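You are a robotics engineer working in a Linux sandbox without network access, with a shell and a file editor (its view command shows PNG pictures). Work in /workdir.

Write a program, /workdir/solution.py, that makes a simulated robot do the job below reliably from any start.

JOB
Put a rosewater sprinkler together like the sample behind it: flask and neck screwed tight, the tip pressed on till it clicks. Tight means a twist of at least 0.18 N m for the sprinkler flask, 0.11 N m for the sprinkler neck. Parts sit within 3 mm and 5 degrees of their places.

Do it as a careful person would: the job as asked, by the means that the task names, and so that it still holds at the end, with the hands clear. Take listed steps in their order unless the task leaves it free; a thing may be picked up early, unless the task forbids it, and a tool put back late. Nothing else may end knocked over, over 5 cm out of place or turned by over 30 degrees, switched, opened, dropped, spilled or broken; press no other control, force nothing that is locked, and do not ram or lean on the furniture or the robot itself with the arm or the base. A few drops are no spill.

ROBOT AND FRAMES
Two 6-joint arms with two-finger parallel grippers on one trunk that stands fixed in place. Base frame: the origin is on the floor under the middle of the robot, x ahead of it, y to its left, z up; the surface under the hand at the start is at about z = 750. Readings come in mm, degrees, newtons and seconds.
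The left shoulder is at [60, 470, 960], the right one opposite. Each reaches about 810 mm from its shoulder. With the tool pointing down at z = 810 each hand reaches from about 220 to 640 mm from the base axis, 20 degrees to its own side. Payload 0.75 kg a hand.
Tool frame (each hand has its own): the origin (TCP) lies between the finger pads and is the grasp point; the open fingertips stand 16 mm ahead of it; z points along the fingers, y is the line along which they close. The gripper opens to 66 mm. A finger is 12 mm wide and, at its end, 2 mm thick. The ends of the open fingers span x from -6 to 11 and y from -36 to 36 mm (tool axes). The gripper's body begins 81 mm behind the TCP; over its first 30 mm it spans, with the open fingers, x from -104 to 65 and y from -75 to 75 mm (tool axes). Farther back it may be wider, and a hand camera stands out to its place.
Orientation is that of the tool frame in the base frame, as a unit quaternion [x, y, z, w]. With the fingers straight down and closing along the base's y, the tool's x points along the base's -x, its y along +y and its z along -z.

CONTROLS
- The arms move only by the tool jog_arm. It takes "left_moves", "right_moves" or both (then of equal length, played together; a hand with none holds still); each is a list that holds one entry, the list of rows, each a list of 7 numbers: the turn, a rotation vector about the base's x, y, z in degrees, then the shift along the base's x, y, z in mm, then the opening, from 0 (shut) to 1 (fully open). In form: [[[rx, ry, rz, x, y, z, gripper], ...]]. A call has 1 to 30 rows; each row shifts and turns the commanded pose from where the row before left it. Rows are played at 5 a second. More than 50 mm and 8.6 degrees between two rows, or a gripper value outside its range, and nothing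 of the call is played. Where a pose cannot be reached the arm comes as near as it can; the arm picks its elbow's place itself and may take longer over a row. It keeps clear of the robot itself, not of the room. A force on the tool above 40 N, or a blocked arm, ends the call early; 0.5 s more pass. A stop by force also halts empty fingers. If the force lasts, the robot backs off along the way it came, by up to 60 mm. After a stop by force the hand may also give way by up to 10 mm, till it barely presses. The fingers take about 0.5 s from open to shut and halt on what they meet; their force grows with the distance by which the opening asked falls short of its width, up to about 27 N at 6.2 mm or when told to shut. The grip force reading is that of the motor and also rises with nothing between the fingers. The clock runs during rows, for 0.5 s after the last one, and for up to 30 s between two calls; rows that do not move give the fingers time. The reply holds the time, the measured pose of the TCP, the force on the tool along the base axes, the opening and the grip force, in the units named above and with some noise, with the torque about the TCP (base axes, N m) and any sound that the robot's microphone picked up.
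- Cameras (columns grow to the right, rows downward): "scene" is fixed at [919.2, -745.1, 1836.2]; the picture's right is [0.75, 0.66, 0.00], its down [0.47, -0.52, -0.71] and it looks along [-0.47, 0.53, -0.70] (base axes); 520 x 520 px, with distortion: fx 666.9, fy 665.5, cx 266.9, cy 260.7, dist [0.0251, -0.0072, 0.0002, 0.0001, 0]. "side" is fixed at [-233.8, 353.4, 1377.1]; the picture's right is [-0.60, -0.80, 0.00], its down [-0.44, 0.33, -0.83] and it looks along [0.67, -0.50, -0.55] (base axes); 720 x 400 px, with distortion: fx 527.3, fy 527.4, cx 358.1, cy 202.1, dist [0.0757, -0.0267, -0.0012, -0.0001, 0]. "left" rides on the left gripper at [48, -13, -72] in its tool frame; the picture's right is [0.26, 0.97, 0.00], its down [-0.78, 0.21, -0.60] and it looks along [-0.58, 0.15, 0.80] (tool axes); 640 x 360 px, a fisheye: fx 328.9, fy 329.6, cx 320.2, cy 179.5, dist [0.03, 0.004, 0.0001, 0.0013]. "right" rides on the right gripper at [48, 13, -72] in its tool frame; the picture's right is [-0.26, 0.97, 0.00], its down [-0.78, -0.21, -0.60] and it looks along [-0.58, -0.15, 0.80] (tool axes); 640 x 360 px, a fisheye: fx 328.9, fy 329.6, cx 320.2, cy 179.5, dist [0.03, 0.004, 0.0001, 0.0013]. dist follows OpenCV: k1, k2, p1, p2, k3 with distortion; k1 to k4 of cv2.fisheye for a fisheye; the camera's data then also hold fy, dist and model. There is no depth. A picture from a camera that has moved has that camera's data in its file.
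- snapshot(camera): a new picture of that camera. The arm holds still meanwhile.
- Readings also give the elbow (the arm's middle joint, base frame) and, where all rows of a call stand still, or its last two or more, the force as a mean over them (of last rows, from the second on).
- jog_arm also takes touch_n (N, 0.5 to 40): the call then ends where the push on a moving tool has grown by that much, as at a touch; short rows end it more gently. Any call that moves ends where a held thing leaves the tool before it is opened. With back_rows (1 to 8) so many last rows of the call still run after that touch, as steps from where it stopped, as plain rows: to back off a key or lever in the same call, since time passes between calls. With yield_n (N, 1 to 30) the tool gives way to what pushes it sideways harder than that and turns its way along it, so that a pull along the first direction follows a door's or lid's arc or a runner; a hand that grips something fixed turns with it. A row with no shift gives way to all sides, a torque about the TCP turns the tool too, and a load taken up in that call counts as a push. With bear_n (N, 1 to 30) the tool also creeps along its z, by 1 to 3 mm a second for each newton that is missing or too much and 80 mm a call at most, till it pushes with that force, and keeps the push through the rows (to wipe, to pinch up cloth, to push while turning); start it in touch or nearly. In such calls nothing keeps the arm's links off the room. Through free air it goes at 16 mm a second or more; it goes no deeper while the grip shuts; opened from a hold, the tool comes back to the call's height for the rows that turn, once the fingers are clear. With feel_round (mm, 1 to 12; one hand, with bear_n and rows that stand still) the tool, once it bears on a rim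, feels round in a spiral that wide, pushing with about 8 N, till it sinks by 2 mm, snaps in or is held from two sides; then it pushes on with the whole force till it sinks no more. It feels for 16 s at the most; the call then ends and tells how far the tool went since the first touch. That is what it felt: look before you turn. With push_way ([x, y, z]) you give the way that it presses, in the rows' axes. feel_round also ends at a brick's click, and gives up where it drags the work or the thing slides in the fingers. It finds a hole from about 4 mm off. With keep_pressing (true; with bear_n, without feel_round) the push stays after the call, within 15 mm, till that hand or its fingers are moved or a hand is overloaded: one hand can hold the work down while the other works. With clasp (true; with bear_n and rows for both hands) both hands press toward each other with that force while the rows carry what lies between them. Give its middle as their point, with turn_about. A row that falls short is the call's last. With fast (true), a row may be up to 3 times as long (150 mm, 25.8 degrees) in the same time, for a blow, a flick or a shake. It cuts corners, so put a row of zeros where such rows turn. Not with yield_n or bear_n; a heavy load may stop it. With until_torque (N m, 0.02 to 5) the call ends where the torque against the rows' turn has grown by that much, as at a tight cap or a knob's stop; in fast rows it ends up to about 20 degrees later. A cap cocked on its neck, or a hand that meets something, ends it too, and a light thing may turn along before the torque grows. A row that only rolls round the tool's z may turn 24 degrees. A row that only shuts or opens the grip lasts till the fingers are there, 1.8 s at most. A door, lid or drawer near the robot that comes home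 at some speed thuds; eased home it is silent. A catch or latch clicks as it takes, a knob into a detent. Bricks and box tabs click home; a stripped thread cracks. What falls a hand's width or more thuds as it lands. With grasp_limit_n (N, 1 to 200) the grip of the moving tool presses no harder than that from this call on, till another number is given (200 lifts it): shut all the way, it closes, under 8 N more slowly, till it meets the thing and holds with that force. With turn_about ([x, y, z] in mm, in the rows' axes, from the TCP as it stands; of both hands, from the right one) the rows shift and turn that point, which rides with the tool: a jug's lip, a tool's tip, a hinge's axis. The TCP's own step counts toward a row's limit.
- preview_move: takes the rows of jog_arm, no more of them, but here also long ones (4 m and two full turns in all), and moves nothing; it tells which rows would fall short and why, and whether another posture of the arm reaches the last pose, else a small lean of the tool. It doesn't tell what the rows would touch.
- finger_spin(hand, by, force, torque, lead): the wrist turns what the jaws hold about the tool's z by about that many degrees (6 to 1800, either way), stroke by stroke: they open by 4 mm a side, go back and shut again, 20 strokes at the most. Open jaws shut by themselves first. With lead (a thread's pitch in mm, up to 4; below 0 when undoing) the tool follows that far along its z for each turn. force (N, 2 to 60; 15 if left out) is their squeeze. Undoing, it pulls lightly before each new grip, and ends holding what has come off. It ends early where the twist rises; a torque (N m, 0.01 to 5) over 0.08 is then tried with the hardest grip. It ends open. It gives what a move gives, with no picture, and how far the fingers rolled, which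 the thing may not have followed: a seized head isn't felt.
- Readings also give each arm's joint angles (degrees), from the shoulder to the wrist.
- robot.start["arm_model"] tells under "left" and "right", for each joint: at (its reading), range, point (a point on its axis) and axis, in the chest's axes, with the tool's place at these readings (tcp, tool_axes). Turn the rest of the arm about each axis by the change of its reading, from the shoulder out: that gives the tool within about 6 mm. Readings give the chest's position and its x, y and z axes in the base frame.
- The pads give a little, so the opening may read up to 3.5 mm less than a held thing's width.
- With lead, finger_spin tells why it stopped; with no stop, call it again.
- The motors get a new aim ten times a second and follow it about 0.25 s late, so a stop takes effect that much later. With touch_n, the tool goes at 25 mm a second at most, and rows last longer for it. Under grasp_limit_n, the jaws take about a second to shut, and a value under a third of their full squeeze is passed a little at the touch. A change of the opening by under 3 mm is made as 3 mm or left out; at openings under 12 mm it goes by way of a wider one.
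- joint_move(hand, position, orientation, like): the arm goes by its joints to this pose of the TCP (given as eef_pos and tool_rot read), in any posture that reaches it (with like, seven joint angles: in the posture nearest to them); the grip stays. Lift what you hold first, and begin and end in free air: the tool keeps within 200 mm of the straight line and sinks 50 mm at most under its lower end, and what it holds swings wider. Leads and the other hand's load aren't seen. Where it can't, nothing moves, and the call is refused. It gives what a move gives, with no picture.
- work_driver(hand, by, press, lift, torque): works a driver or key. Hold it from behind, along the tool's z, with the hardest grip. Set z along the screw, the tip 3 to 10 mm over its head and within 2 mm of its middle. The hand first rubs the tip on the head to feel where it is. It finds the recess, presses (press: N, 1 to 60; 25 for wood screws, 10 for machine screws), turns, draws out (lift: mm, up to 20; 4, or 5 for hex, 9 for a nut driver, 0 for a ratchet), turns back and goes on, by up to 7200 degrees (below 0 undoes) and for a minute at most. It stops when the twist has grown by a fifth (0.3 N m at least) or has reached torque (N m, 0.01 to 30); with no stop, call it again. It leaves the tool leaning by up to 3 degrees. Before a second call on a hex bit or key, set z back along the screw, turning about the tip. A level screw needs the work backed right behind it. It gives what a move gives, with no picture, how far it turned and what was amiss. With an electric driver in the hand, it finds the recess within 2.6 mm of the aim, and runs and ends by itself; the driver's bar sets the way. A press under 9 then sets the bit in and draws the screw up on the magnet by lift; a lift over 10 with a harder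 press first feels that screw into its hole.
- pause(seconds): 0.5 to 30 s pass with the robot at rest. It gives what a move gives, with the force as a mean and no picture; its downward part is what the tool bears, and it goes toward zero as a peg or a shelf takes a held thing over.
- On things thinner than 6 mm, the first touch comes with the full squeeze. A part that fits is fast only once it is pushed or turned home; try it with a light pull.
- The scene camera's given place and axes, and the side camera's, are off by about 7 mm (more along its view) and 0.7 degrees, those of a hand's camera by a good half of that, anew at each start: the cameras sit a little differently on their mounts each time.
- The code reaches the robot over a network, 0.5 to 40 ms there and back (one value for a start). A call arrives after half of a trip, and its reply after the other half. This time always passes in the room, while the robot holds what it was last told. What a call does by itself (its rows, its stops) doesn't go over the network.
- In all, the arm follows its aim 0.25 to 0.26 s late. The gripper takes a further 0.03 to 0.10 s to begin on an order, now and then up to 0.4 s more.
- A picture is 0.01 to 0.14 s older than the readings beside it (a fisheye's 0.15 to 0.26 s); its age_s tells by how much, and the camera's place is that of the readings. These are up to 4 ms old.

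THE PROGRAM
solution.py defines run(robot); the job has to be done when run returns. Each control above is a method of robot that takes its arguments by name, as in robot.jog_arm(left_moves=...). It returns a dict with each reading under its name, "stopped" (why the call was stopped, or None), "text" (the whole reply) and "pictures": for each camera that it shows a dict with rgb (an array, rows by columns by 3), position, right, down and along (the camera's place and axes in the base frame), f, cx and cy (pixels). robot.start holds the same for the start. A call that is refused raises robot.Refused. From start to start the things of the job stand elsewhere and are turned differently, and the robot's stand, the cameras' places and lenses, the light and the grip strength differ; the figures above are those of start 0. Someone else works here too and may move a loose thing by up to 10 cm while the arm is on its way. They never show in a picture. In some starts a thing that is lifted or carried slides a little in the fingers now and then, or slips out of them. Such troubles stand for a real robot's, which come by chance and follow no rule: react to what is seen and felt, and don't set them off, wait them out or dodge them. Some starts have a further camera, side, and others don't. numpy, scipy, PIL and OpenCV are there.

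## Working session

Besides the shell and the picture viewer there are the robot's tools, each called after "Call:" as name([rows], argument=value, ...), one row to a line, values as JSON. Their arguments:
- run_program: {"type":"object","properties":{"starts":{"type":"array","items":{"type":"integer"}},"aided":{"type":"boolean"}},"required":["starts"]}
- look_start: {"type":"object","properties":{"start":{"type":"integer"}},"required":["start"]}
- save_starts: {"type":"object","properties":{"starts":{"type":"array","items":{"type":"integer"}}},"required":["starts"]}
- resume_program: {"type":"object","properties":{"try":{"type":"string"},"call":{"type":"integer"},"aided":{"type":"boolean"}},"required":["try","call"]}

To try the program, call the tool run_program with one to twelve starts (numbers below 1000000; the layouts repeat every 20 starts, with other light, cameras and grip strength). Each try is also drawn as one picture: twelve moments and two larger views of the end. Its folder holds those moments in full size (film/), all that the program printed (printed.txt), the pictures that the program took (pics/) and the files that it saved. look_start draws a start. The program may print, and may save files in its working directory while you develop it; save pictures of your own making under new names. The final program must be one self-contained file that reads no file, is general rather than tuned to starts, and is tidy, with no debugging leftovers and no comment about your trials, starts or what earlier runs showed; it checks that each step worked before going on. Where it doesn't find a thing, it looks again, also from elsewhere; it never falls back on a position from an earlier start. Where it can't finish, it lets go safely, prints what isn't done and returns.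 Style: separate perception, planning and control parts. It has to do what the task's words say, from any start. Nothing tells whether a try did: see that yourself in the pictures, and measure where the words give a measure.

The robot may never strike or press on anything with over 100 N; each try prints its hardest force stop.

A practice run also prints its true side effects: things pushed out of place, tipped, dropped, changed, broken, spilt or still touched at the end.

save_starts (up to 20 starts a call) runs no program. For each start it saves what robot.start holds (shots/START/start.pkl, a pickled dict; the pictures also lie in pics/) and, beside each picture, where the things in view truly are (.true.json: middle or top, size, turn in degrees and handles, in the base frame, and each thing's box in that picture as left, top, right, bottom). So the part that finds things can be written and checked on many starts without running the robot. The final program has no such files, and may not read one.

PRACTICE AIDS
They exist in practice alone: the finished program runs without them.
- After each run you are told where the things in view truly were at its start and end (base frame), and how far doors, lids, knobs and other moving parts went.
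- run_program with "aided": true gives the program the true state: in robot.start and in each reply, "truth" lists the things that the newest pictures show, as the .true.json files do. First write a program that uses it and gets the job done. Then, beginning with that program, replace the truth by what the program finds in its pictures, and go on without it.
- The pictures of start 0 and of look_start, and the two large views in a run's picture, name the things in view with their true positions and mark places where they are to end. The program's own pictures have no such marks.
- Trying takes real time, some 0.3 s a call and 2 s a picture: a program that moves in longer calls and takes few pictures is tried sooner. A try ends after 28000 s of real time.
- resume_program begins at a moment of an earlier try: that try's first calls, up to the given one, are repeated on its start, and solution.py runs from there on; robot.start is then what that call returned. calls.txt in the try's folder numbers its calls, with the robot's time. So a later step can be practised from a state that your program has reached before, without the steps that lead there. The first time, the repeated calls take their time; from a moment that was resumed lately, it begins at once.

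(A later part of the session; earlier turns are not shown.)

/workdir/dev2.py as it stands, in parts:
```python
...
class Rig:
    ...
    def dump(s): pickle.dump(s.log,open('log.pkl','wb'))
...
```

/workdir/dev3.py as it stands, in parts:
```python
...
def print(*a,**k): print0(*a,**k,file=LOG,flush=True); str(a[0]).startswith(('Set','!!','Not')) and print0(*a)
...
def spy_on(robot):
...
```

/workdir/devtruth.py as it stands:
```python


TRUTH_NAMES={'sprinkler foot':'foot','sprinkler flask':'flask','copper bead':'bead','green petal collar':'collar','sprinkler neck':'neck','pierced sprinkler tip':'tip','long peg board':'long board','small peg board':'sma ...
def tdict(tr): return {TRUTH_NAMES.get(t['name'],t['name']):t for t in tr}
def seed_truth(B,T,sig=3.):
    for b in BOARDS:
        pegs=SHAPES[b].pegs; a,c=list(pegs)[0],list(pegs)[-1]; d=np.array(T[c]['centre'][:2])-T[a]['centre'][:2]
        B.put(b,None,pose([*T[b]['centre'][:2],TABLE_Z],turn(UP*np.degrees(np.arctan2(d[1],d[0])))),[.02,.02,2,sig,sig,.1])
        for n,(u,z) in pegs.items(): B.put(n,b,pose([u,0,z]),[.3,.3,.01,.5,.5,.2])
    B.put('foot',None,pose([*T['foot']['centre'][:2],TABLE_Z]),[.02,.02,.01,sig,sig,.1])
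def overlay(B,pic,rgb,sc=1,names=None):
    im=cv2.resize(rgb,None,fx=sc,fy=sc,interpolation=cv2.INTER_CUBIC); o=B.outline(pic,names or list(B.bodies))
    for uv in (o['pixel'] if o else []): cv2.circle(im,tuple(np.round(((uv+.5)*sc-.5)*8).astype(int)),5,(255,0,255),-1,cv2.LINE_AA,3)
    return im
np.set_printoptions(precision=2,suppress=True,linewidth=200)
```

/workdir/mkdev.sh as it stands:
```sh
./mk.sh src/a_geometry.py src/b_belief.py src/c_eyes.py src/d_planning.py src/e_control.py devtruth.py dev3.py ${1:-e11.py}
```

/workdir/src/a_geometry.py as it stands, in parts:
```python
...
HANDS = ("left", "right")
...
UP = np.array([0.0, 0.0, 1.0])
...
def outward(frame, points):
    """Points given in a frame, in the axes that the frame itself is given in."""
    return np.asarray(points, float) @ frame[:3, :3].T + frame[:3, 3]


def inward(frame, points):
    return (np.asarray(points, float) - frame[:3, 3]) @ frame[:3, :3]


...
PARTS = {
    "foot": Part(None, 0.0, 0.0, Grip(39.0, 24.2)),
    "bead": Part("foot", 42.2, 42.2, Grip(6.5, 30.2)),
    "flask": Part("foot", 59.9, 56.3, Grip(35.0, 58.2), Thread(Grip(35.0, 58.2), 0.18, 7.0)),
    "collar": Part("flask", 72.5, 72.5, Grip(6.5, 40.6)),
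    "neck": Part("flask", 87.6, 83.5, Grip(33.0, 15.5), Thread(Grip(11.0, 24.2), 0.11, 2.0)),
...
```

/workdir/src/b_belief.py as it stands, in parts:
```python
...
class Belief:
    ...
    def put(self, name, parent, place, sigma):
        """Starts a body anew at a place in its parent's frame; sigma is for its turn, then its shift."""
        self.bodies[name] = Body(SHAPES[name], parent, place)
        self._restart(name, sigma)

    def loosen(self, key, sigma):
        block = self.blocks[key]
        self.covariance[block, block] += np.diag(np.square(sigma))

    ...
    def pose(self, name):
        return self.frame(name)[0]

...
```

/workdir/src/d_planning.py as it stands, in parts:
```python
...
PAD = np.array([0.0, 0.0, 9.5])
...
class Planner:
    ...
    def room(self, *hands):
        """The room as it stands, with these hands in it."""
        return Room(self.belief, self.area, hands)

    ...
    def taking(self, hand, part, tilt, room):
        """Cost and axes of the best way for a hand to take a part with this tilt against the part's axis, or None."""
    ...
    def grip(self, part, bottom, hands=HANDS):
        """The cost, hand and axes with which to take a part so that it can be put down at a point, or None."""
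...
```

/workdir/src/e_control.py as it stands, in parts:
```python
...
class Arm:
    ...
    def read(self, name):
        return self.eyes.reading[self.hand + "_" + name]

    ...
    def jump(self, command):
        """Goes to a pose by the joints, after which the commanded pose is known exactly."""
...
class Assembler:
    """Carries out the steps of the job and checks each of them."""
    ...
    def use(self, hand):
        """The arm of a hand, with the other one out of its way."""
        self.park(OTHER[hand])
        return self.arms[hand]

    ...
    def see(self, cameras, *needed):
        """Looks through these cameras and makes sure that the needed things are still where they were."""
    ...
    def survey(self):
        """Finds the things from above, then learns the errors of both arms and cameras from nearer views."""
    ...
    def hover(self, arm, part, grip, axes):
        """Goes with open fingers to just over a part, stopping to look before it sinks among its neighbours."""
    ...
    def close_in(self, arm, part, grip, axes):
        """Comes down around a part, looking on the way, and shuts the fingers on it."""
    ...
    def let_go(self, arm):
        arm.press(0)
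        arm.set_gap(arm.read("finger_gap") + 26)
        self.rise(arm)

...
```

View /workdir/v/a.png

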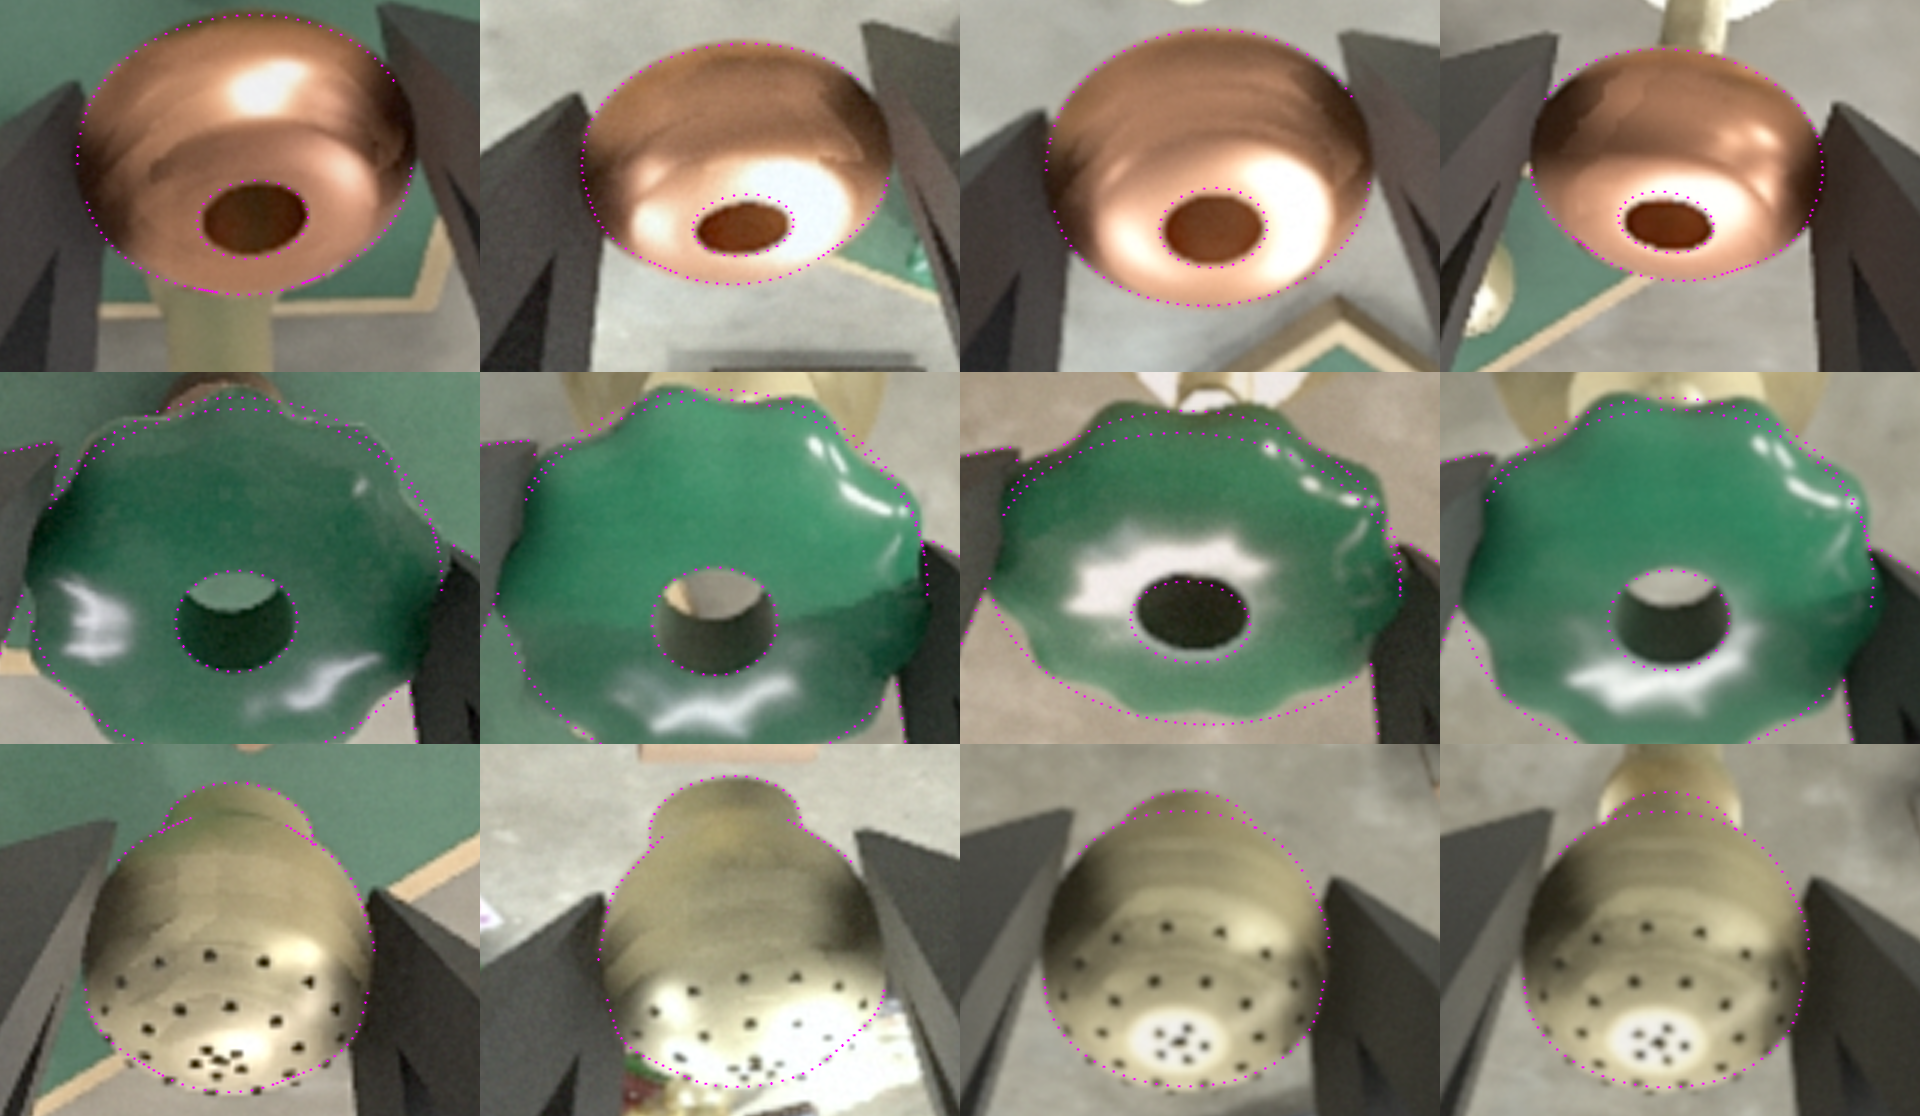

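```bash
cd /workdir && for s in 0 2 7; do grep -A60 "put_on.* tip" runs/034_start$s/dev.txt | grep -E "^     tip|snap|==" | cut -c1-175; done
```

```text
== put_on left tip #476
     tip #480 rel [ -1.9    0.68 134.79] tilt 1.2 z 1048.5 roll 1.7 lag 0.3 F [4.5, -6.3, 0.9] Tz -0.01 gap 26.1 T y95 t1 z1023 fy107
     tip #483 rel [  0.23  -1.68 111.54] tilt 0.3 z 1025.4 roll 2.3 lag 0.3 F [0.7, -0.1, 2.6] Tz -0.02 gap 26.1 T y95 t2 z999 fy107
     tip #486 rel [  0.47  -0.99 108.85] tilt 0.2 z 1022.8 roll 2.0 lag 0.4 F [5.7, -8.2, 1.5] Tz 0.03 gap 26.1 T y95 t2 z997 fy107
     tip #490 rel [ 0.17 -0.37 96.89] tilt 0.3 z 1010.8 roll 2.0 lag 0.3 F [1.8, -2.7, 6.8] Tz 0.03 gap 26.1 T y95 t3 z984 fy107
     tip #491 rel [ 0.45 -1.05 96.69] tilt 0.5 z 1010.6 roll 2.0 lag 0.5 F [0.2, 0.1, 9.3] Tz -0.01 gap 26.1 T y95 t3 z984 fy107
     tip #492 rel [ 0.27 -0.26 96.2 ] tilt 0.3 z 1010.1 roll 2.3 lag 0.2 F [-0.1, 0.2, 10.0] Tz -0.03 gap 26.1 T y95 t4 z983 fy107
     tip #494 rel [ 0.53 -0.58 95.97] tilt 0.3 z 1010.0 roll 2.3 lag 0.2 F [-0.1, 0.2, 10.0] Tz -0.03 gap 26.1 T y95 t4 z983 fy107
== press_home tip left #494
     tip #495 rel [ 0.  0. 96.] tilt 0.0 z 1007.9 roll 2.3 lag 0.2 F [-0.7, 2.6, 11.0] Tz 0.0 gap 26.1 6 T y95 t4 z982 fy107
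   !#496 heard: snap
     tip #496 rel [ 0.  0. 96.] tilt 0.0 z 1004.4 roll 2.4 lag 0.1 F [3.4, -5.7, 17.6] Tz -0.02 gap 26.1 9 T y95 t3 z978 fy107
     tip #502 rel [ 0.17 -0.12 90.4 ] tilt 0.2 z 1035.0 roll 2.4 lag 0.1 F [0.5, -0.8, -3.6] Tz -0.05 gap 52.2 FITTED T y95 t2 z978 fy107
== withdraw #502
== put_on left tip #619
     tip #624 rel [ -0.16  -1.47 135.49] tilt 0.6 z 1050.6 roll 0.8 lag -0.2 F [4.1, -5.3, 0.3] Tz 0.02 gap 26.4 T y127 t1 z1024 fy56
     tip #627 rel [  0.15  -0.63 111.95] tilt 0.2 z 1027.2 roll 0.8 lag -0.0 F [1.8, 0.2, 3.3] Tz -0.01 gap 26.4 T y127 t1 z1000 fy56
     tip #630 rel [ -0.18   0.12 108.04] tilt 0.3 z 1023.3 roll 1.1 lag -0.3 F [5.4, -6.5, 1.8] Tz -0.02 gap 26.4 T y128 t1 z997 fy56
     tip #635 rel [ 0.52 -1.15 99.09] tilt 0.3 z 1014.4 roll 0.9 lag -0.1 F [7.0, -8.1, 2.1] Tz -0.03 gap 26.4 T y127 t1 z988 fy56
     tip #636 rel [ 0.72 -1.36 99.12] tilt 0.5 z 1014.4 roll 0.9 lag -0.1 F [-0.2, -0.7, 4.4] Tz 0.02 gap 26.4 T y127 t1 z988 fy56
     tip #637 rel [ 0.77 -1.31 98.92] tilt 0.5 z 1014.2 roll 0.9 lag -0.1 F [-3.2, 4.4, 5.8] Tz 0.06 gap 26.4 T y127 t0 z988 fy56
     tip #639 rel [ 0.66 -2.48 98.96] tilt 0.7 z 1014.3 roll 0.9 lag -0.2 F [-3.2, 4.4, 5.8] Tz 0.06 gap 26.4 T y127 t0 z988 fy56
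     tip #642 rel [  0.43  -2.18 113.61] tilt 0.7 z 1029.0 roll 1.0 lag -0.3 F [0.9, -1.0, -4.3] Tz -0.02 gap 26.4 T y128 t0 z1003 fy56
     tip #645 rel [  0.86  -1.51 112.89] tilt 0.3 z 1028.4 roll 0.9 lag -0.4 F [-3.2, 3.3, -1.4] Tz -0.02 gap 26.4 T y127 t1 z1002 fy56
     tip #648 rel [  0.48  -1.71 107.99] tilt 0.3 z 1023.5 roll 0.8 lag -0.3 F [6.2, -6.6, 2.5] Tz 0.0 gap 26.4 T y127 t1 z997 fy56
     tip #651 rel [ 0.99 -0.33 96.65] tilt 0.3 z 1012.1 roll 0.8 lag -0.1 F [-2.6, 2.3, 2.3] Tz 0.01 gap 26.4 T y127 t1 z986 fy56
     tip #652 rel [ 0.55  0.1  96.25] tilt 0.2 z 1011.7 roll 0.8 lag -0.1 F [4.8, -3.9, 7.8] Tz -0.03 gap 26.4 T y127 t1 z985 fy56
     tip #654 rel [ 0.53 -0.55 96.45] tilt 0.4 z 1012.0 roll 0.8 lag -0.2 F [4.8, -3.9, 7.8] Tz -0.03 gap 26.4 T y127 t1 z985 fy56
== press_home tip left #654
     tip #655 rel [ 0. -0. 96.] tilt 0.0 z 1011.0 roll 0.8 lag -0.2 F [0.8, -1.0, 11.0] Tz 0.0 gap 26.4 6 T y127 t2 z984 fy56
   !#656 heard: snap
     tip #656 rel [ 0. -0. 96.] tilt 0.0 z 1005.5 roll 0.9 lag -0.2 F [1.0, -0.8, 12.3] Tz 0.0 gap 26.4 9 T y127 t2 z979 fy56
     tip #662 rel [ 0.09 -0.09 90.12] tilt 0.1 z 1035.6 roll 0.8 lag -0.1 F [-4.0, 3.6, -4.4] Tz 0.01 gap 52.4 FITTED T y127 t2 z979 fy56
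== withdraw #662
== put_on right tip #459
     tip #465 rel [ -0.99   3.48 126.56] tilt 0.3 z 1041.6 roll 4.2 lag -0.5 F [-3.5, -7.4, -2.6] Tz -0.02 gap 26.1 T y81 t2 z1015 fy92
     tip #468 rel [ -0.3    0.79 112.86] tilt 0.3 z 1027.7 roll 3.2 lag 0.0 F [7.7, 16.0, 4.4] Tz 0.02 gap 26.1 T y80 t2 z1001 fy92
     tip #471 rel [ -0.44   0.52 105.96] tilt 0.3 z 1020.8 roll 3.8 lag -0.1 F [4.9, 11.2, 1.0] Tz -0.02 gap 26.1 T y81 t2 z994 fy92
     tip #473 rel [ 0.38  0.33 98.33] tilt 0.0 z 1013.2 roll 3.8 lag -0.3 F [6.5, 13.8, 3.7] Tz 0.0 gap 26.1 T y81 t3 z987 fy92
     tip #474 rel [ 0.38  0.24 98.63] tilt 0.0 z 1013.5 roll 3.8 lag -0.3 F [4.7, 11.2, 2.1] Tz 0.01 gap 26.1 T y81 t2 z987 fy92
     tip #475 rel [ 0.01 -0.18 96.64] tilt 0.3 z 1011.5 roll 3.8 lag -0.3 F [-2.3, -6.6, 0.6] Tz 0.02 gap 26.1 T y81 t3 z985 fy91
     tip #477 rel [ 0.27  0.43 96.84] tilt 0.2 z 1011.6 roll 3.8 lag -0.3 F [-2.3, -6.6, 0.6] Tz 0.02 gap 26.1 T y81 t3 z985 fy91
== press_home tip right #477
     tip #478 rel [ 0.  0. 96.] tilt 0.0 z 1010.3 roll 3.8 lag -0.1 F [3.8, 5.7, 11.7] Tz 0.03 gap 26.1 6 T y81 t3 z984 fy91
     tip #479 rel [ 0.  0. 96.] tilt 0.0 z 1008.3 roll 3.8 lag -0.1 F [-1.3, -1.5, 11.0] Tz 0.0 gap 26.1 9 T y81 t3 z982 fy91
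   !#480 heard: snap
     tip #480 rel [ 0.  0. 96.] tilt 0.0 z 1004.6 roll 3.8 lag -0.1 F [4.5, 7.6, 18.3] Tz 0.01 gap 26.1 11 T y80 t0 z979 fy91
     tip #486 rel [-0.03 -0.06 89.3 ] tilt 0.1 z 1052.0 roll 47.0 lag 0.5 F [-0.5, 0.8, 1.1] Tz 0.01 gap 48.5 FITTED T y80 t0 z979 fy91
== withdraw #486
```

```bash
cd /workdir && cat > e17.py <<'EOF'
def run(robot):
    """pad width test"""
    R=spy_on(robot); A=R.A=Assembler(R); B=A.belief
    try:
        for arm in A.arms.values(): arm.jump(arm.home)
        A.survey(); part='tip'; grip=PARTS[part].carry; body=B.bodies[part]
        _,hand,axes=min(((t[0]+abs(tl)/20,h,t[1]) for h in HANDS for tl in (0,12) for t in [A.planner.taking(h,part,tl,A.planner.room())] if t),key=lambda x:x[0]); arm=A.use(hand)
        A.hover(arm,part,grip,axes)
        for x,z in [(0,11),(3,11),(6,11),(8,11),(10,11),(-2,11),(-4,11),(-6,11),(-8,11),(3,14),(3,16),(3,18),(-3,14.5),(8,14.5)]:
            PAD[:]=x,0,z
            try: A.close_in(arm,part,grip,axes)
            except Setback as e: print('!!',e)
            g=arm.read('finger_gap'); e0=inward(arm.tool,outward(B.pose(part),grip.height*UP)).round(1); B.loosen(part,(1,1,0,1.5,1.5,.5)); A.see([hand])
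            print('!!',x,z,e0,inward(arm.tool,outward(B.pose(part),grip.height*UP)).round(1),g,R.T[part]['tilt'],R.T[part]['centre'])
            A.let_go(arm); B.put(part,body.parent,body.place,(1,1,.01,.7,.7,1)); B.loosen('long board',(0,0,1,2,2,0))
    except Exception: print('!!',traceback.format_exc())
    finally: pickle.dump(R.log,open('log.pkl','wb'))
EOF
./mkdev.sh e17.py
```

```text
(no output)
```

Call:
run_program(starts=[7], aided=true)

```text
start 7: the program ran to its end; ended at 269 s after 201 calls; force stops 0; side effects: none; picture: runs/038_start7/film.png
truly, at the start (base frame, mm): sprinkler foot middle [410.0, 49.0, 783.0], turned 68.0 degrees; copper bead middle [347.0, -108.0, 777.0], turned 93.0 degrees; green petal collar middle [324.0, 192.0, 775.0], turned 98.0 degrees; sprinkler flask middle [312.0, 281.0, 808.0], turned 98.0 degrees; sprinkler neck middle [350.0, -168.0, 811.0], turned 93.0 degrees; pierced sprinkler tip middle [344.0, -48.0, 776.0], turned 93.0 degrees; long peg board middle [347.0, -108.0, 764.0], turned -87.0 degrees; small peg board middle [318.0, 237.0, 764.0], turned -82.0 degrees; sample sprinkler middle [518.0, 255.0, 879.0], turned 94.0 degrees; water jug middle [350.0, -400.0, 855.0], turned -70.0 degrees; sample sign middle [547.0, 79.0, 769.0], turned -111.0 degrees
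truly, at the end (base frame, mm): sprinkler foot middle [410.0, 49.0, 783.0], turned 68.0 degrees; copper bead middle [356.0, -89.0, 777.0], turned 90.0 degrees; green petal collar middle [324.0, 192.0, 775.0], turned 98.0 degrees; sprinkler flask middle [312.0, 281.0, 808.0], turned 98.0 degrees; sprinkler neck middle [355.0, -151.0, 811.0], turned 90.0 degrees; pierced sprinkler tip middle [357.0, -31.0, 776.0], turned 87.0 degrees; long peg board middle [356.0, -90.0, 764.0], turned -91.0 degrees; sample sign middle [547.0, 79.0, 769.0], turned -111.0 degrees; small peg board middle [318.0, 237.0, 764.0], turned -82.0 degrees; sample sprinkler middle [518.0, 255.0, 879.0], turned 94.0 degrees; water jug middle [350.0, -400.0, 855.0], turned -70.0 degrees; white paper wrapper middle [671.0, 222.0, 751.0], its own corners [[675.0, 197.0, 750.0], [694.0, 233.0, 750.0], [667.0, 247.0, 750.0], [649.0, 212.0, 750.0]], 100% lying open; red and green broom middle [715.0, -71.0, 774.0], turned 16.0 degrees
!! 0 11 [-1.2  0.2 10.6] [-0.6  0.  10.9] 26.1 0 [344.0, -49.0, 776.0]
!! 3 11 [ 3.1 -0.4 10.1] [ 3.3 -0.  10.3] 26.1 0 [343.0, -48.0, 776.0]
!! 6 11 [ 7.3 -0.5 11.7] [ 6.2 -0.  11.6] 26.1 0 [343.0, -47.0, 777.0]
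!! 8 11 [ 8.4  0.7 11.2] [ 8.8  0.1 11.3] 25.7 0 [343.0, -48.0, 776.0]
!! 10 11 [10.5  0.  12. ] [10.6 -0.1 11.8] 25.7 0 [343.0, -48.0, 776.0]
!! -2 11 [-2.   0.4 10.7] [-1.8 -0.  10.8] 26.1 0 [343.0, -48.0, 776.0]
!! -4 11 [-4.   0.1 11.1] [-3.5  0.1 11.1] 25.7 0 [343.0, -48.0, 776.0]
!! the right hand has no proper grip on the tip
!! -6 11 [-6.8  1.2 10.2] [-6.7  1.  10. ] 0.0 0 [352.0, -38.0, 776.0]
!! the right hand has no proper grip on the tip
!! -8 11 [-6.4  1.4 10.9] [-6.5  1.  10.8] 0.0 6 [359.0, -29.0, 777.0]
!! 3 14 [ 4.4  0.2 14.5] [ 4.6 -0.  14.7] 26.1 1 [358.0, -30.0, 776.0]
!! 3 16 [ 2.9  0.3 15.9] [ 3.3  0.1 15.8] 25.7 0 [357.0, -30.0, 776.0]
!! 3 18 [ 2.2  0.3 17.3] [ 2.7  0.1 17.4] 25.1 0 [357.0, -30.0, 776.0]
!! -3 14.5 [-3.1  0.4 13.9] [-2.9 -0.1 14. ] 25.7 0 [357.0, -31.0, 776.0]
!! 8 14.5 [ 7.8  0.4 14.1] [ 7.8  0.1 14. ] 26.1 0 [358.0, -31.0, 776.0]
```

```bash
cd /workdir && ls && wc -l src/*.py && cat mkdev.sh && cat src/a_geometry.py
```

```text
an1.py
an2.py
armfit.py
bundle.py
cam.py
col.py
dev2.py
dev3.py
devlib.py
devtruth.py
e1.py
e10.py
e11.py
e12.py
e13.py
e14.py
e15.py
e16.py
e17.py
e2.py
e3.py
e4.py
e5.py
e6.py
e7.py
e8.py
e9.py
ed.py
fingerfit.py
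fit004.pkl
fitset.py
fm_left.npy
fm_right.npy
hold.py
jc.py
jl.py
kin.py
lg.py
mk.sh
mkdev.sh
off.py
ov.py
p1.py
p2.py
pics
prof.pkl
rect.py
replay.py
runs
shapes.py
shots
sm.py
solution.py
src
src_v1
start0
t1.py
t10.py
t11.py
t12.py
t13.py
t14.py
t15.py
t16.py
t17.py
t18.py
t19.py
t2.py
t20.py
t21.py
t22.py
t23.py
t24.py
t3.py
t4.py
t5.py
t6.py
t7.py
t8.py
t9.py
tools.py
v
  389 src/a_geometry.py
  357 src/b_belief.py
  269 src/c_eyes.py
  338 src/d_planning.py
  528 src/e_control.py
 1881 total
./mk.sh src/a_geometry.py src/b_belief.py src/c_eyes.py src/d_planning.py src/e_control.py devtruth.py dev3.py ${1:-e11.py}
"""Puts a rosewater sprinkler together: foot, bead, flask, collar, neck, tip.

Lengths are in mm, angles in degrees, poses are 4 x 4 matrices in the base frame.
"""
from collections import namedtuple
from copy import copy
from itertools import islice, product

import cv2
import numpy as np
from scipy.spatial.transform import Rotation

HANDS = ("left", "right")
OTHER = {"left": "right", "right": "left"}
TABLE_Z = 750.0
OPENING = 66.0
UP = np.array([0.0, 0.0, 1.0])
DEG = np.pi / 180


# ======================================================================== geometry

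def turn(vector):
    """Rotation matrix of a rotation vector in degrees."""
    return cv2.Rodrigues(np.asarray(vector, float) * DEG)[0]


def turn_vector(rotation):
    return Rotation.from_matrix(rotation).as_rotvec() / DEG


def pose(position=(0, 0, 0), rotation=np.eye(3)):
    result = np.eye(4)
    result[:3, :3], result[:3, 3] = rotation, position
    return result


def inverse(frame):
    return pose(-frame[:3, 3] @ frame[:3, :3], frame[:3, :3].T)


def outward(frame, points):
    """Points given in a frame, in the axes that the frame itself is given in."""
    return np.asarray(points, float) @ frame[:3, :3].T + frame[:3, 3]


def inward(frame, points):
    return (np.asarray(points, float) - frame[:3, 3]) @ frame[:3, :3]


def shifted(frame, shift):
    return pose(frame[:3, 3] + shift, frame[:3, :3])


def difference(goal, frame):
    """The turn and the shift that take a frame to a goal."""
    return np.r_[turn_vector(goal[:3, :3] @ frame[:3, :3].T), goal[:3, 3] - frame[:3, 3]]


def unit(vectors):
    return vectors / (np.linalg.norm(vectors, axis=-1, keepdims=True) + 1e-12)


def angle_between(a, b):
    return np.arctan2(np.linalg.norm(np.cross(a, b)), np.dot(a, b)) / DEG


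def rotation_onto(a, b):
    """The shortest rotation that takes direction a to direction b."""
    return turn(unit(np.cross(a, b)) * angle_between(a, b))


def bearing(vector):
    return np.arctan2(vector[1], vector[0]) / DEG


def ramp(values, low, high):
    return np.clip((values - low) / (high - low), 0, 1)


class Lens:
    """A pinhole camera with distortion, or a fisheye."""

    def __init__(self, data):
        self.focal = np.array([data["f"], data.get("fy", data["f"])], float)
        self.centre = np.array([data["cx"], data["cy"]], float)
        self.k = np.array(data.get("dist", [0] * 5), float)
        self.fisheye = data.get("model") == "fisheye"
        self.size = np.array(data["rgb"].shape[1::-1])

    def project(self, points):
        k = self.k
        if self.fisheye:
            radius = np.hypot(points[..., 0], points[..., 1]) + 1e-12
            angle = np.arctan2(radius, points[..., 2])
            a2 = angle * angle
            scale = angle * (1 + a2 * (k[0] + a2 * (k[1] + a2 * (k[2] + a2 * k[3])))) / radius
            return points[..., :2] * scale[..., None] * self.focal + self.centre
        depth = np.maximum(points[..., 2], 1e-6)
        x, y = points[..., 0] / depth, points[..., 1] / depth
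        r2 = np.minimum(x * x + y * y, 2.0)
        scale = 1 + r2 * (k[0] + r2 * (k[1] + r2 * k[4]))
        plane = np.stack([x * scale + 2 * k[2] * x * y + k[3] * (r2 + 2 * x * x),
                          y * scale + k[2] * (r2 + 2 * y * y) + 2 * k[3] * x * y], -1)
        return plane * self.focal + self.centre

    def covers(self, pixels, margin=5):
        return ((pixels > margin) & (pixels < self.size - 1 - margin)).all(-1)


class Chain:
    """Kinematics of one arm. Twists are columns: the turn, then the shift of the origin.

    Joint angles are counted alike for both arms: the first about the vertical, the two rolls against the tool's z.
    """
    MOVING = [0, 1, 3, 4, 5, 6]

    def __init__(self, start, hand):
        model = start["arm_model"][hand]
        chest = pose(start["chest position"], np.array(start["chest axes"], float).T)
        tool_axes = Rotation.from_matrix(np.array(model["tool_axes"], float).T).as_matrix()
        self.tool = chest @ pose(model["tcp"], tool_axes)
        axes = unit(np.array(model["axis"], float)[self.MOVING] @ chest[:3, :3].T)
        self.points = outward(chest, np.array(model["point"])[self.MOVING])
        self.signs = np.sign([axes[0] @ UP, 1, 1, axes[3] @ (self.points[2] - self.points[4]), 1, -axes[5] @ self.tool[:3, 2]])
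        self.axes = axes * self.signs[:, None]
        self.limits = np.sort(np.array(model["range"], float)[self.MOVING] * self.signs[:, None])
        self.zero = self.from_reading(model["at"])
        self.shoulder = self.points[1]

    def from_reading(self, angles):
        return np.array(angles, float)[self.MOVING] * self.signs

    def to_reading(self, joints):
        return np.insert(joints * self.signs, 2, 0.0).tolist()

    def links(self, joints):
        """How far each link has moved from the model's posture."""
        frames, frame = [], np.eye(4)
        for point, axis, angle in zip(self.points, self.axes, joints - self.zero):
            rotation = turn(axis * angle)
            frame = frame @ pose(point - rotation @ point, rotation)
            frames.append(frame)
        return np.array(frames)

    def forward(self, joints):
        return self.links(joints)[-1] @ self.tool

    def forward_twists(self, joints):
        frames = self.links(joints)
        axes = np.einsum("nij,nj->ni", frames[:, :3, :3], self.axes) * DEG
        points = np.einsum("nij,nj->ni", frames[:, :3, :3], self.points) + frames[:, :3, 3]
        return frames[-1] @ self.tool, np.vstack([axes.T, np.cross(points, axes).T])

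    def forward_rates(self, joints):
        """The tool's pose, and its turn and the shift of its point for a degree of each joint."""
        tool, twists = self.forward_twists(joints)
        return tool, np.vstack([twists[:3] / DEG, twists[3:] + np.cross(twists[:3].T, tool[:3, 3]).T])

    def solve(self, goal, seed):
        """Joint angles near the seed that give the pose, or None."""
        joints = np.array(seed, float)
        for _ in range(40):
            tool, rates = self.forward_rates(joints)
            error = difference(goal, tool)
            if np.abs(error).max() < 1e-3:
                return joints
            step = np.linalg.solve(rates.T @ rates + 1e-4 * np.eye(6), rates.T @ error)
            joints += step * min(1.0, 20 / np.abs(step).max())
        return None

    def refine(self, joints, read):
        """The joint angles that agree best with the rounded readings of both the joints and the tool's pose."""
        tool, rates = self.forward_rates(joints)
        weights = np.array([0.5, 0.5, 0.5, 0.4, 0.4, 0.4])
        return joints + np.linalg.solve(np.eye(6) + rates.T * weights @ rates, rates.T * weights @ difference(read, tool))


# ======================================================================== shapes

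FELT, WOOD, BRASS, COPPER, ENAMEL, RUBBER = range(6)
LIMB, CREASE = 0, 1


class Edges:
    """Sampled edges: points, tangents, directions out of the material, kind, material, weight."""

    def __init__(self):
        self.pieces = []

    def add(self, points, tangents, normals, kind, material, weight=1.0):
        count = len(points)
        self.pieces.append((points, np.broadcast_to(tangents, (count, 3)), np.broadcast_to(normals, (count, 3)),
                            np.broadcast_to(kind, count), np.full(count, material), np.full(count, weight)))

    def arrays(self):
        return [np.concatenate(column) for column in zip(*self.pieces)]


class Lathe:
    """A solid of revolution; its profile (radius, height) runs from the bottom to the top."""

    def __init__(self, material, profile, bore=None):
        self.material, self.bore = material, bore
        self.profile = np.array(profile, float)
        self.radius, self.height = self.profile.max(0)
        heights = np.linspace(0, self.height, int(self.height / 9) + 2)
        self.skin = np.vstack([self._circle(r, 12, 0)[0] * r + z * UP for z in heights for r in [self.radius_at(z)]])
        self.rings = np.array([self._circle(16.0, 2 * np.pi, 0)[0] * r + z * UP for r, z in self.profile])
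        self.heart = self._circle(1.0, 1.0, 0)[0] * self.radius / 2 + self.profile[self.profile[:, 0].argmax(), 1] * UP

    def radius_at(self, height):
        return float(np.interp(height, self.profile[:, 1], self.profile[:, 0]))

    def edges(self, eye, step):
        corners = np.vstack([[0, 0], self.profile, [0, self.height]])
        spans = np.diff(corners, axis=0)
        lengths = np.linalg.norm(spans, axis=1)
        faces = np.c_[spans[:, 1], -spans[:, 0]] / lengths[:, None]
        toward = np.arctan2(eye[1], eye[0])
        swing = faces[:, 0] * (np.hypot(eye[0], eye[1]) + 1e-6)
        level = faces[:, 1] * (eye[2] - corners[:-1, 1]) - faces[:, 0] * corners[:-1, 0]
        edges = Edges()
        for i in np.flatnonzero(np.abs(level) < np.abs(swing)):
            count = max(1, round(lengths[i] / step))
            along = corners[i] + ((np.arange(count) + 0.5) / count)[:, None] * spans[i]
            for side in (1, -1):
                angle = toward + side * np.arccos(-level[i] / swing[i])
                plane = np.array([[np.cos(angle), np.sin(angle), 0], UP])
                edges.add(along @ plane, spans[i] @ plane / lengths[i], faces[i] @ plane, LIMB, self.material)
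        for i in range(1, len(corners) - 1):
            bend = np.arctan2(spans[i - 1, 0] * spans[i, 1] - spans[i - 1, 1] * spans[i, 0], spans[i - 1] @ spans[i])
            if bend <= 0:
                continue
            radial, tangent = self._circle(corners[i, 0], step, toward)
            facing = radial[:, 0] * np.cos(toward) + radial[:, 1] * np.sin(toward)
            below, above = (swing[j] * facing + level[j] > 0 for j in (i - 1, i))
            crease = below & above
            keep = (below != above) | (crease & (bend > 1.0))
            normal = np.where(crease[:, None], [1.0, 0.0], faces[i - 1] + faces[i])
            edges.add((corners[i, 0] * radial + corners[i, 1] * UP)[keep], tangent[keep],
                      (normal[:, :1] * radial + normal[:, 1:] * UP)[keep], crease[keep].astype(int), self.material)
        if self.bore and eye[2] > self.height:
            radial, tangent = self._circle(self.bore, step, toward)
            edges.add(self.bore * radial + self.height * UP, tangent, -radial, CREASE, self.material)
        return edges.arrays()

    @staticmethod
    def _circle(radius, step, start):
        count = max(8, int(2 * np.pi * radius / step))
        angles = start + (np.arange(count) + 0.5) / count * 2 * np.pi
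        cos, sin, zero = np.cos(angles), np.sin(angles), np.zeros(count)
        return np.c_[cos, sin, zero], np.c_[-sin, cos, zero]

    def hides(self, eye, points, grow):
        """Which of the points lie behind this solid, grown by so much, as seen from the eye."""
        rays = eye - points
        reach = np.linalg.norm(rays, axis=1, keepdims=True)
        rays = rays / reach
        rising = np.diff(self.profile[:, 1]) > 0.05
        (r0, z0), (r1, z1) = self.profile[:-1][rising].T, self.profile[1:][rising].T
        dz = np.where(np.abs(rays[:, 2:]) < 1e-6, 1e-6, rays[:, 2:])
        enter, leave = (z0 + 0.02 - points[:, 2:]) / dz, (z1 - 0.02 - points[:, 2:]) / dz
        near, far = np.maximum(np.minimum(enter, leave), 0.6), np.minimum(np.maximum(enter, leave), reach)
        slope = (r1 - r0) / (z1 - z0)
        radius, growth = r0 + grow + slope * (points[:, 2:] - z0), slope * dz
        a = (rays[:, :2] ** 2).sum(1, keepdims=True) - growth ** 2
        b = (points[:, :2] * rays[:, :2]).sum(1, keepdims=True) - radius * growth
        c = (points[:, :2] ** 2).sum(1, keepdims=True) - radius ** 2
        deepest = np.clip(-b / np.maximum(a, 1e-9), near, far)
        inside = np.min([a * t * t + 2 * b * t + c for t in (near, far, deepest)], axis=0) < 0
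        return ((near < far) & inside).any(1)


class Board:
    """A wooden tray lined with felt; pegs maps each part to its place along the tray and its height."""
    material, height, rim, felt_z = FELT, 10.5, 5.64, 11.4

    def __init__(self, length, pegs):
        self.half, self.pegs = np.array([length / 2, 44.9]), pegs
        self.radius = np.linalg.norm(self.half)
        self.corners = np.array([[1, -1], [1, 1], [-1, 1], [-1, -1.0]]) * self.half
        self.skin = np.array([[along, 0, 29.0] for along, _ in pegs.values()])
        self.heart = np.array([turn(UP * angle) @ [28, 0, self.felt_z] for angle in range(0, 360, 45)])

    def edges(self, eye, step):
        corners = np.array([[1, -1], [1, 1], [-1, 1], [-1, -1], [1, -1.0]])
        edges = Edges()
        for a, b in zip(corners[:-1], corners[1:]):
            normal = (a + b) / 2
            facing = eye[:2] @ normal > self.half @ np.abs(normal)
            lines = [(self.half - self.rim, self.felt_z, LIMB, FELT, 1.0),
                     (self.half, self.height, CREASE if facing else LIMB, WOOD, 1.0)]
            if facing:
                lines.append((self.half, 0.0, LIMB, WOOD, 0.3))
            for half, height, kind, material, weight in lines:
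                count = max(3, int(np.linalg.norm((b - a) * half) / step / 2))
                along = (np.arange(count) + 0.5) / count * 0.94 + 0.03
                edges.add(np.c_[(a + along[:, None] * (b - a)) * half, np.full(count, height)],
                          np.r_[(b - a) / 2, 0], np.r_[normal, 0], kind, material, weight)
        return edges.arrays()

    def hides(self, eye, points, grow):
        rays = eye - points
        rays = np.where(np.abs(rays) < 1e-9, 1e-9, rays)
        low = (np.r_[0.3 - self.half, 0] - points) / rays
        high = (np.r_[self.half - 0.3, self.height - 0.3] - points) / rays
        return np.maximum(np.minimum(low, high).max(1), 0) < np.minimum(np.maximum(low, high).min(1), 1)


class Fingers:
    """The edges of both fingers that their hand's camera sees against the room."""
    CORNERS = np.array([[-1.14, 0.02, 15.38], [8.65, 0.56, 16.86], [-22.86, 6.09, -45.0], [15.82, 17.56, -20.0]])
    LINES = ((0, 1, 0.15, 0.85), (0, 2, 0.04, 1.0), (1, 3, 0.04, 1.0))
    SMALLEST_GAP = 33.0

    def __init__(self, gap):
        self.gap = gap

    def edges(self, eye, step):
        edges = Edges()
        for side in (1, -1):
            corners = (self.CORNERS + [0, self.gap / 2, 0]) * [1, side, 1]
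            for a, b, first, last in self.LINES:
                span = corners[b] - corners[a]
                along = np.linspace(first, last, max(2, int(np.linalg.norm(span) / step / 1.5)))
                normal = unit(np.cross(span, corners[a] - eye))
                normal *= np.sign(normal @ (corners[a] - corners.mean(0)))
                edges.add(corners[a] + along[:, None] * span, unit(span), normal, LIMB, RUBBER)
        return edges.arrays()

    def hides(self, eye, points):
        rays, hidden = unit(points - eye), np.zeros(len(points), bool)
        for side in (1, -1):
            corners = (self.CORNERS + [0, self.gap / 2, 0]) * [1, side, 1]
            behind = np.maximum(points[:, 1] * side, eye[1] * side) > self.gap / 2
            for a, b, _, _ in self.LINES:
                normal = unit(np.cross(corners[b] - corners[a], corners[a] - eye))
                behind &= rays @ normal * np.sign(normal @ (corners[a] - corners.mean(0))) < 0.012
            hidden |= behind
        return hidden


SHAPES = {
    "foot": Lathe(BRASS, [(35.5, 0), (36.6, 1.8), (36.6, 5), (35.4, 7.9), (25.6, 12.7), (15.9, 18.1), (11, 24.1),
                          (9.5, 28.6), (8.9, 34.8), (12.1, 41.6), (12.1, 42.2), (3.8, 42.2), (3.8, 65.1), (3.1, 67)]),
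    "bead": Lathe(COPPER, [(9.6, 0), (15, 5.6), (15.1, 6.9), (14.4, 9.6), (9.5, 14.1)], bore=4.7),
    "flask": Lathe(BRASS, [(10.8, 0), (10.8, 4.5), (17.7, 9.2), (25.1, 17.5), (27.1, 22), (29.1, 35.1), (27.7, 44.4),
                           (24.9, 52.5), (16.2, 62.8), (11.7, 67.3), (12.9, 72.5), (4.6, 72.5), (4.6, 90), (4.1, 92)]),
    "collar": Lathe(ENAMEL, [(11.1, 0), (19.1, 3.3), (20.3, 5.7), (20.1, 7.9), (11.4, 11)], bore=5.7),
    "neck": Lathe(BRASS, [(11.2, 0), (12.1, 5.9), (10.8, 14.1), (7.8, 21.6), (7.4, 40.1), (5.9, 82.5), (8, 87),
                          (8, 90), (4, 90), (4, 97.6), (3.1, 99.1)]),
    "tip": Lathe(BRASS, [(8.1, 0), (8.1, 4.2), (13, 11.2), (14.1, 16.7), (12.9, 22.6), (7.9, 26.8), (3.3, 28)]),
    "small board": Board(170.0, {"collar": (-45, 20), "flask": (45, 12)}),
    "long board": Board(180.0, {"neck": (-60, 12), "bead": (0, 20), "tip": (60, 12)}),
}
BOARDS = ("small board", "long board")

# A grip is the height of the pads' middle over a part's bottom, and the part's width there.
Grip = namedtuple("Grip", "height width")
# For a screwed part: the grip to turn it, the twist to reach (N m), and the push (N) that keeps the foot from turning along.
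Thread = namedtuple("Thread", "grip twist push")
# What a part goes onto, the height of its bottom over that of its base when merely put on and when home, the grip to carry it.
Part = namedtuple("Part", "base loose home carry thread", defaults=(None,))
PARTS = {
    "foot": Part(None, 0.0, 0.0, Grip(39.0, 24.2)),
    "bead": Part("foot", 42.2, 42.2, Grip(6.5, 30.2)),
    "flask": Part("foot", 59.9, 56.3, Grip(35.0, 58.2), Thread(Grip(35.0, 58.2), 0.18, 7.0)),
    "collar": Part("flask", 72.5, 72.5, Grip(6.5, 40.6)),
    "neck": Part("flask", 87.6, 83.5, Grip(33.0, 15.5), Thread(Grip(11.0, 24.2), 0.11, 2.0)),
    "tip": Part("neck", 96.0, 90.0, Grip(16.7, 28.2)),
}


def whole_sprinkler():
    """The shape of all parts put together."""
    bottoms, profile = {None: 0.0}, []
    for name, part in PARTS.items():
        bottoms[name] = bottoms[part.base] + part.home
        own = SHAPES[name].profile + [0, bottoms[name]]
        profile = [point for point in profile if point[1] <= own[0, 1] + 0.01 and point[0] > 5] + list(own)
    return Lathe(BRASS, profile)


SHAPES["sample"] = whole_sprinkler()


class Setback(Exception):
    """A step did not work out; it may be tried again after a new look at things."""
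```

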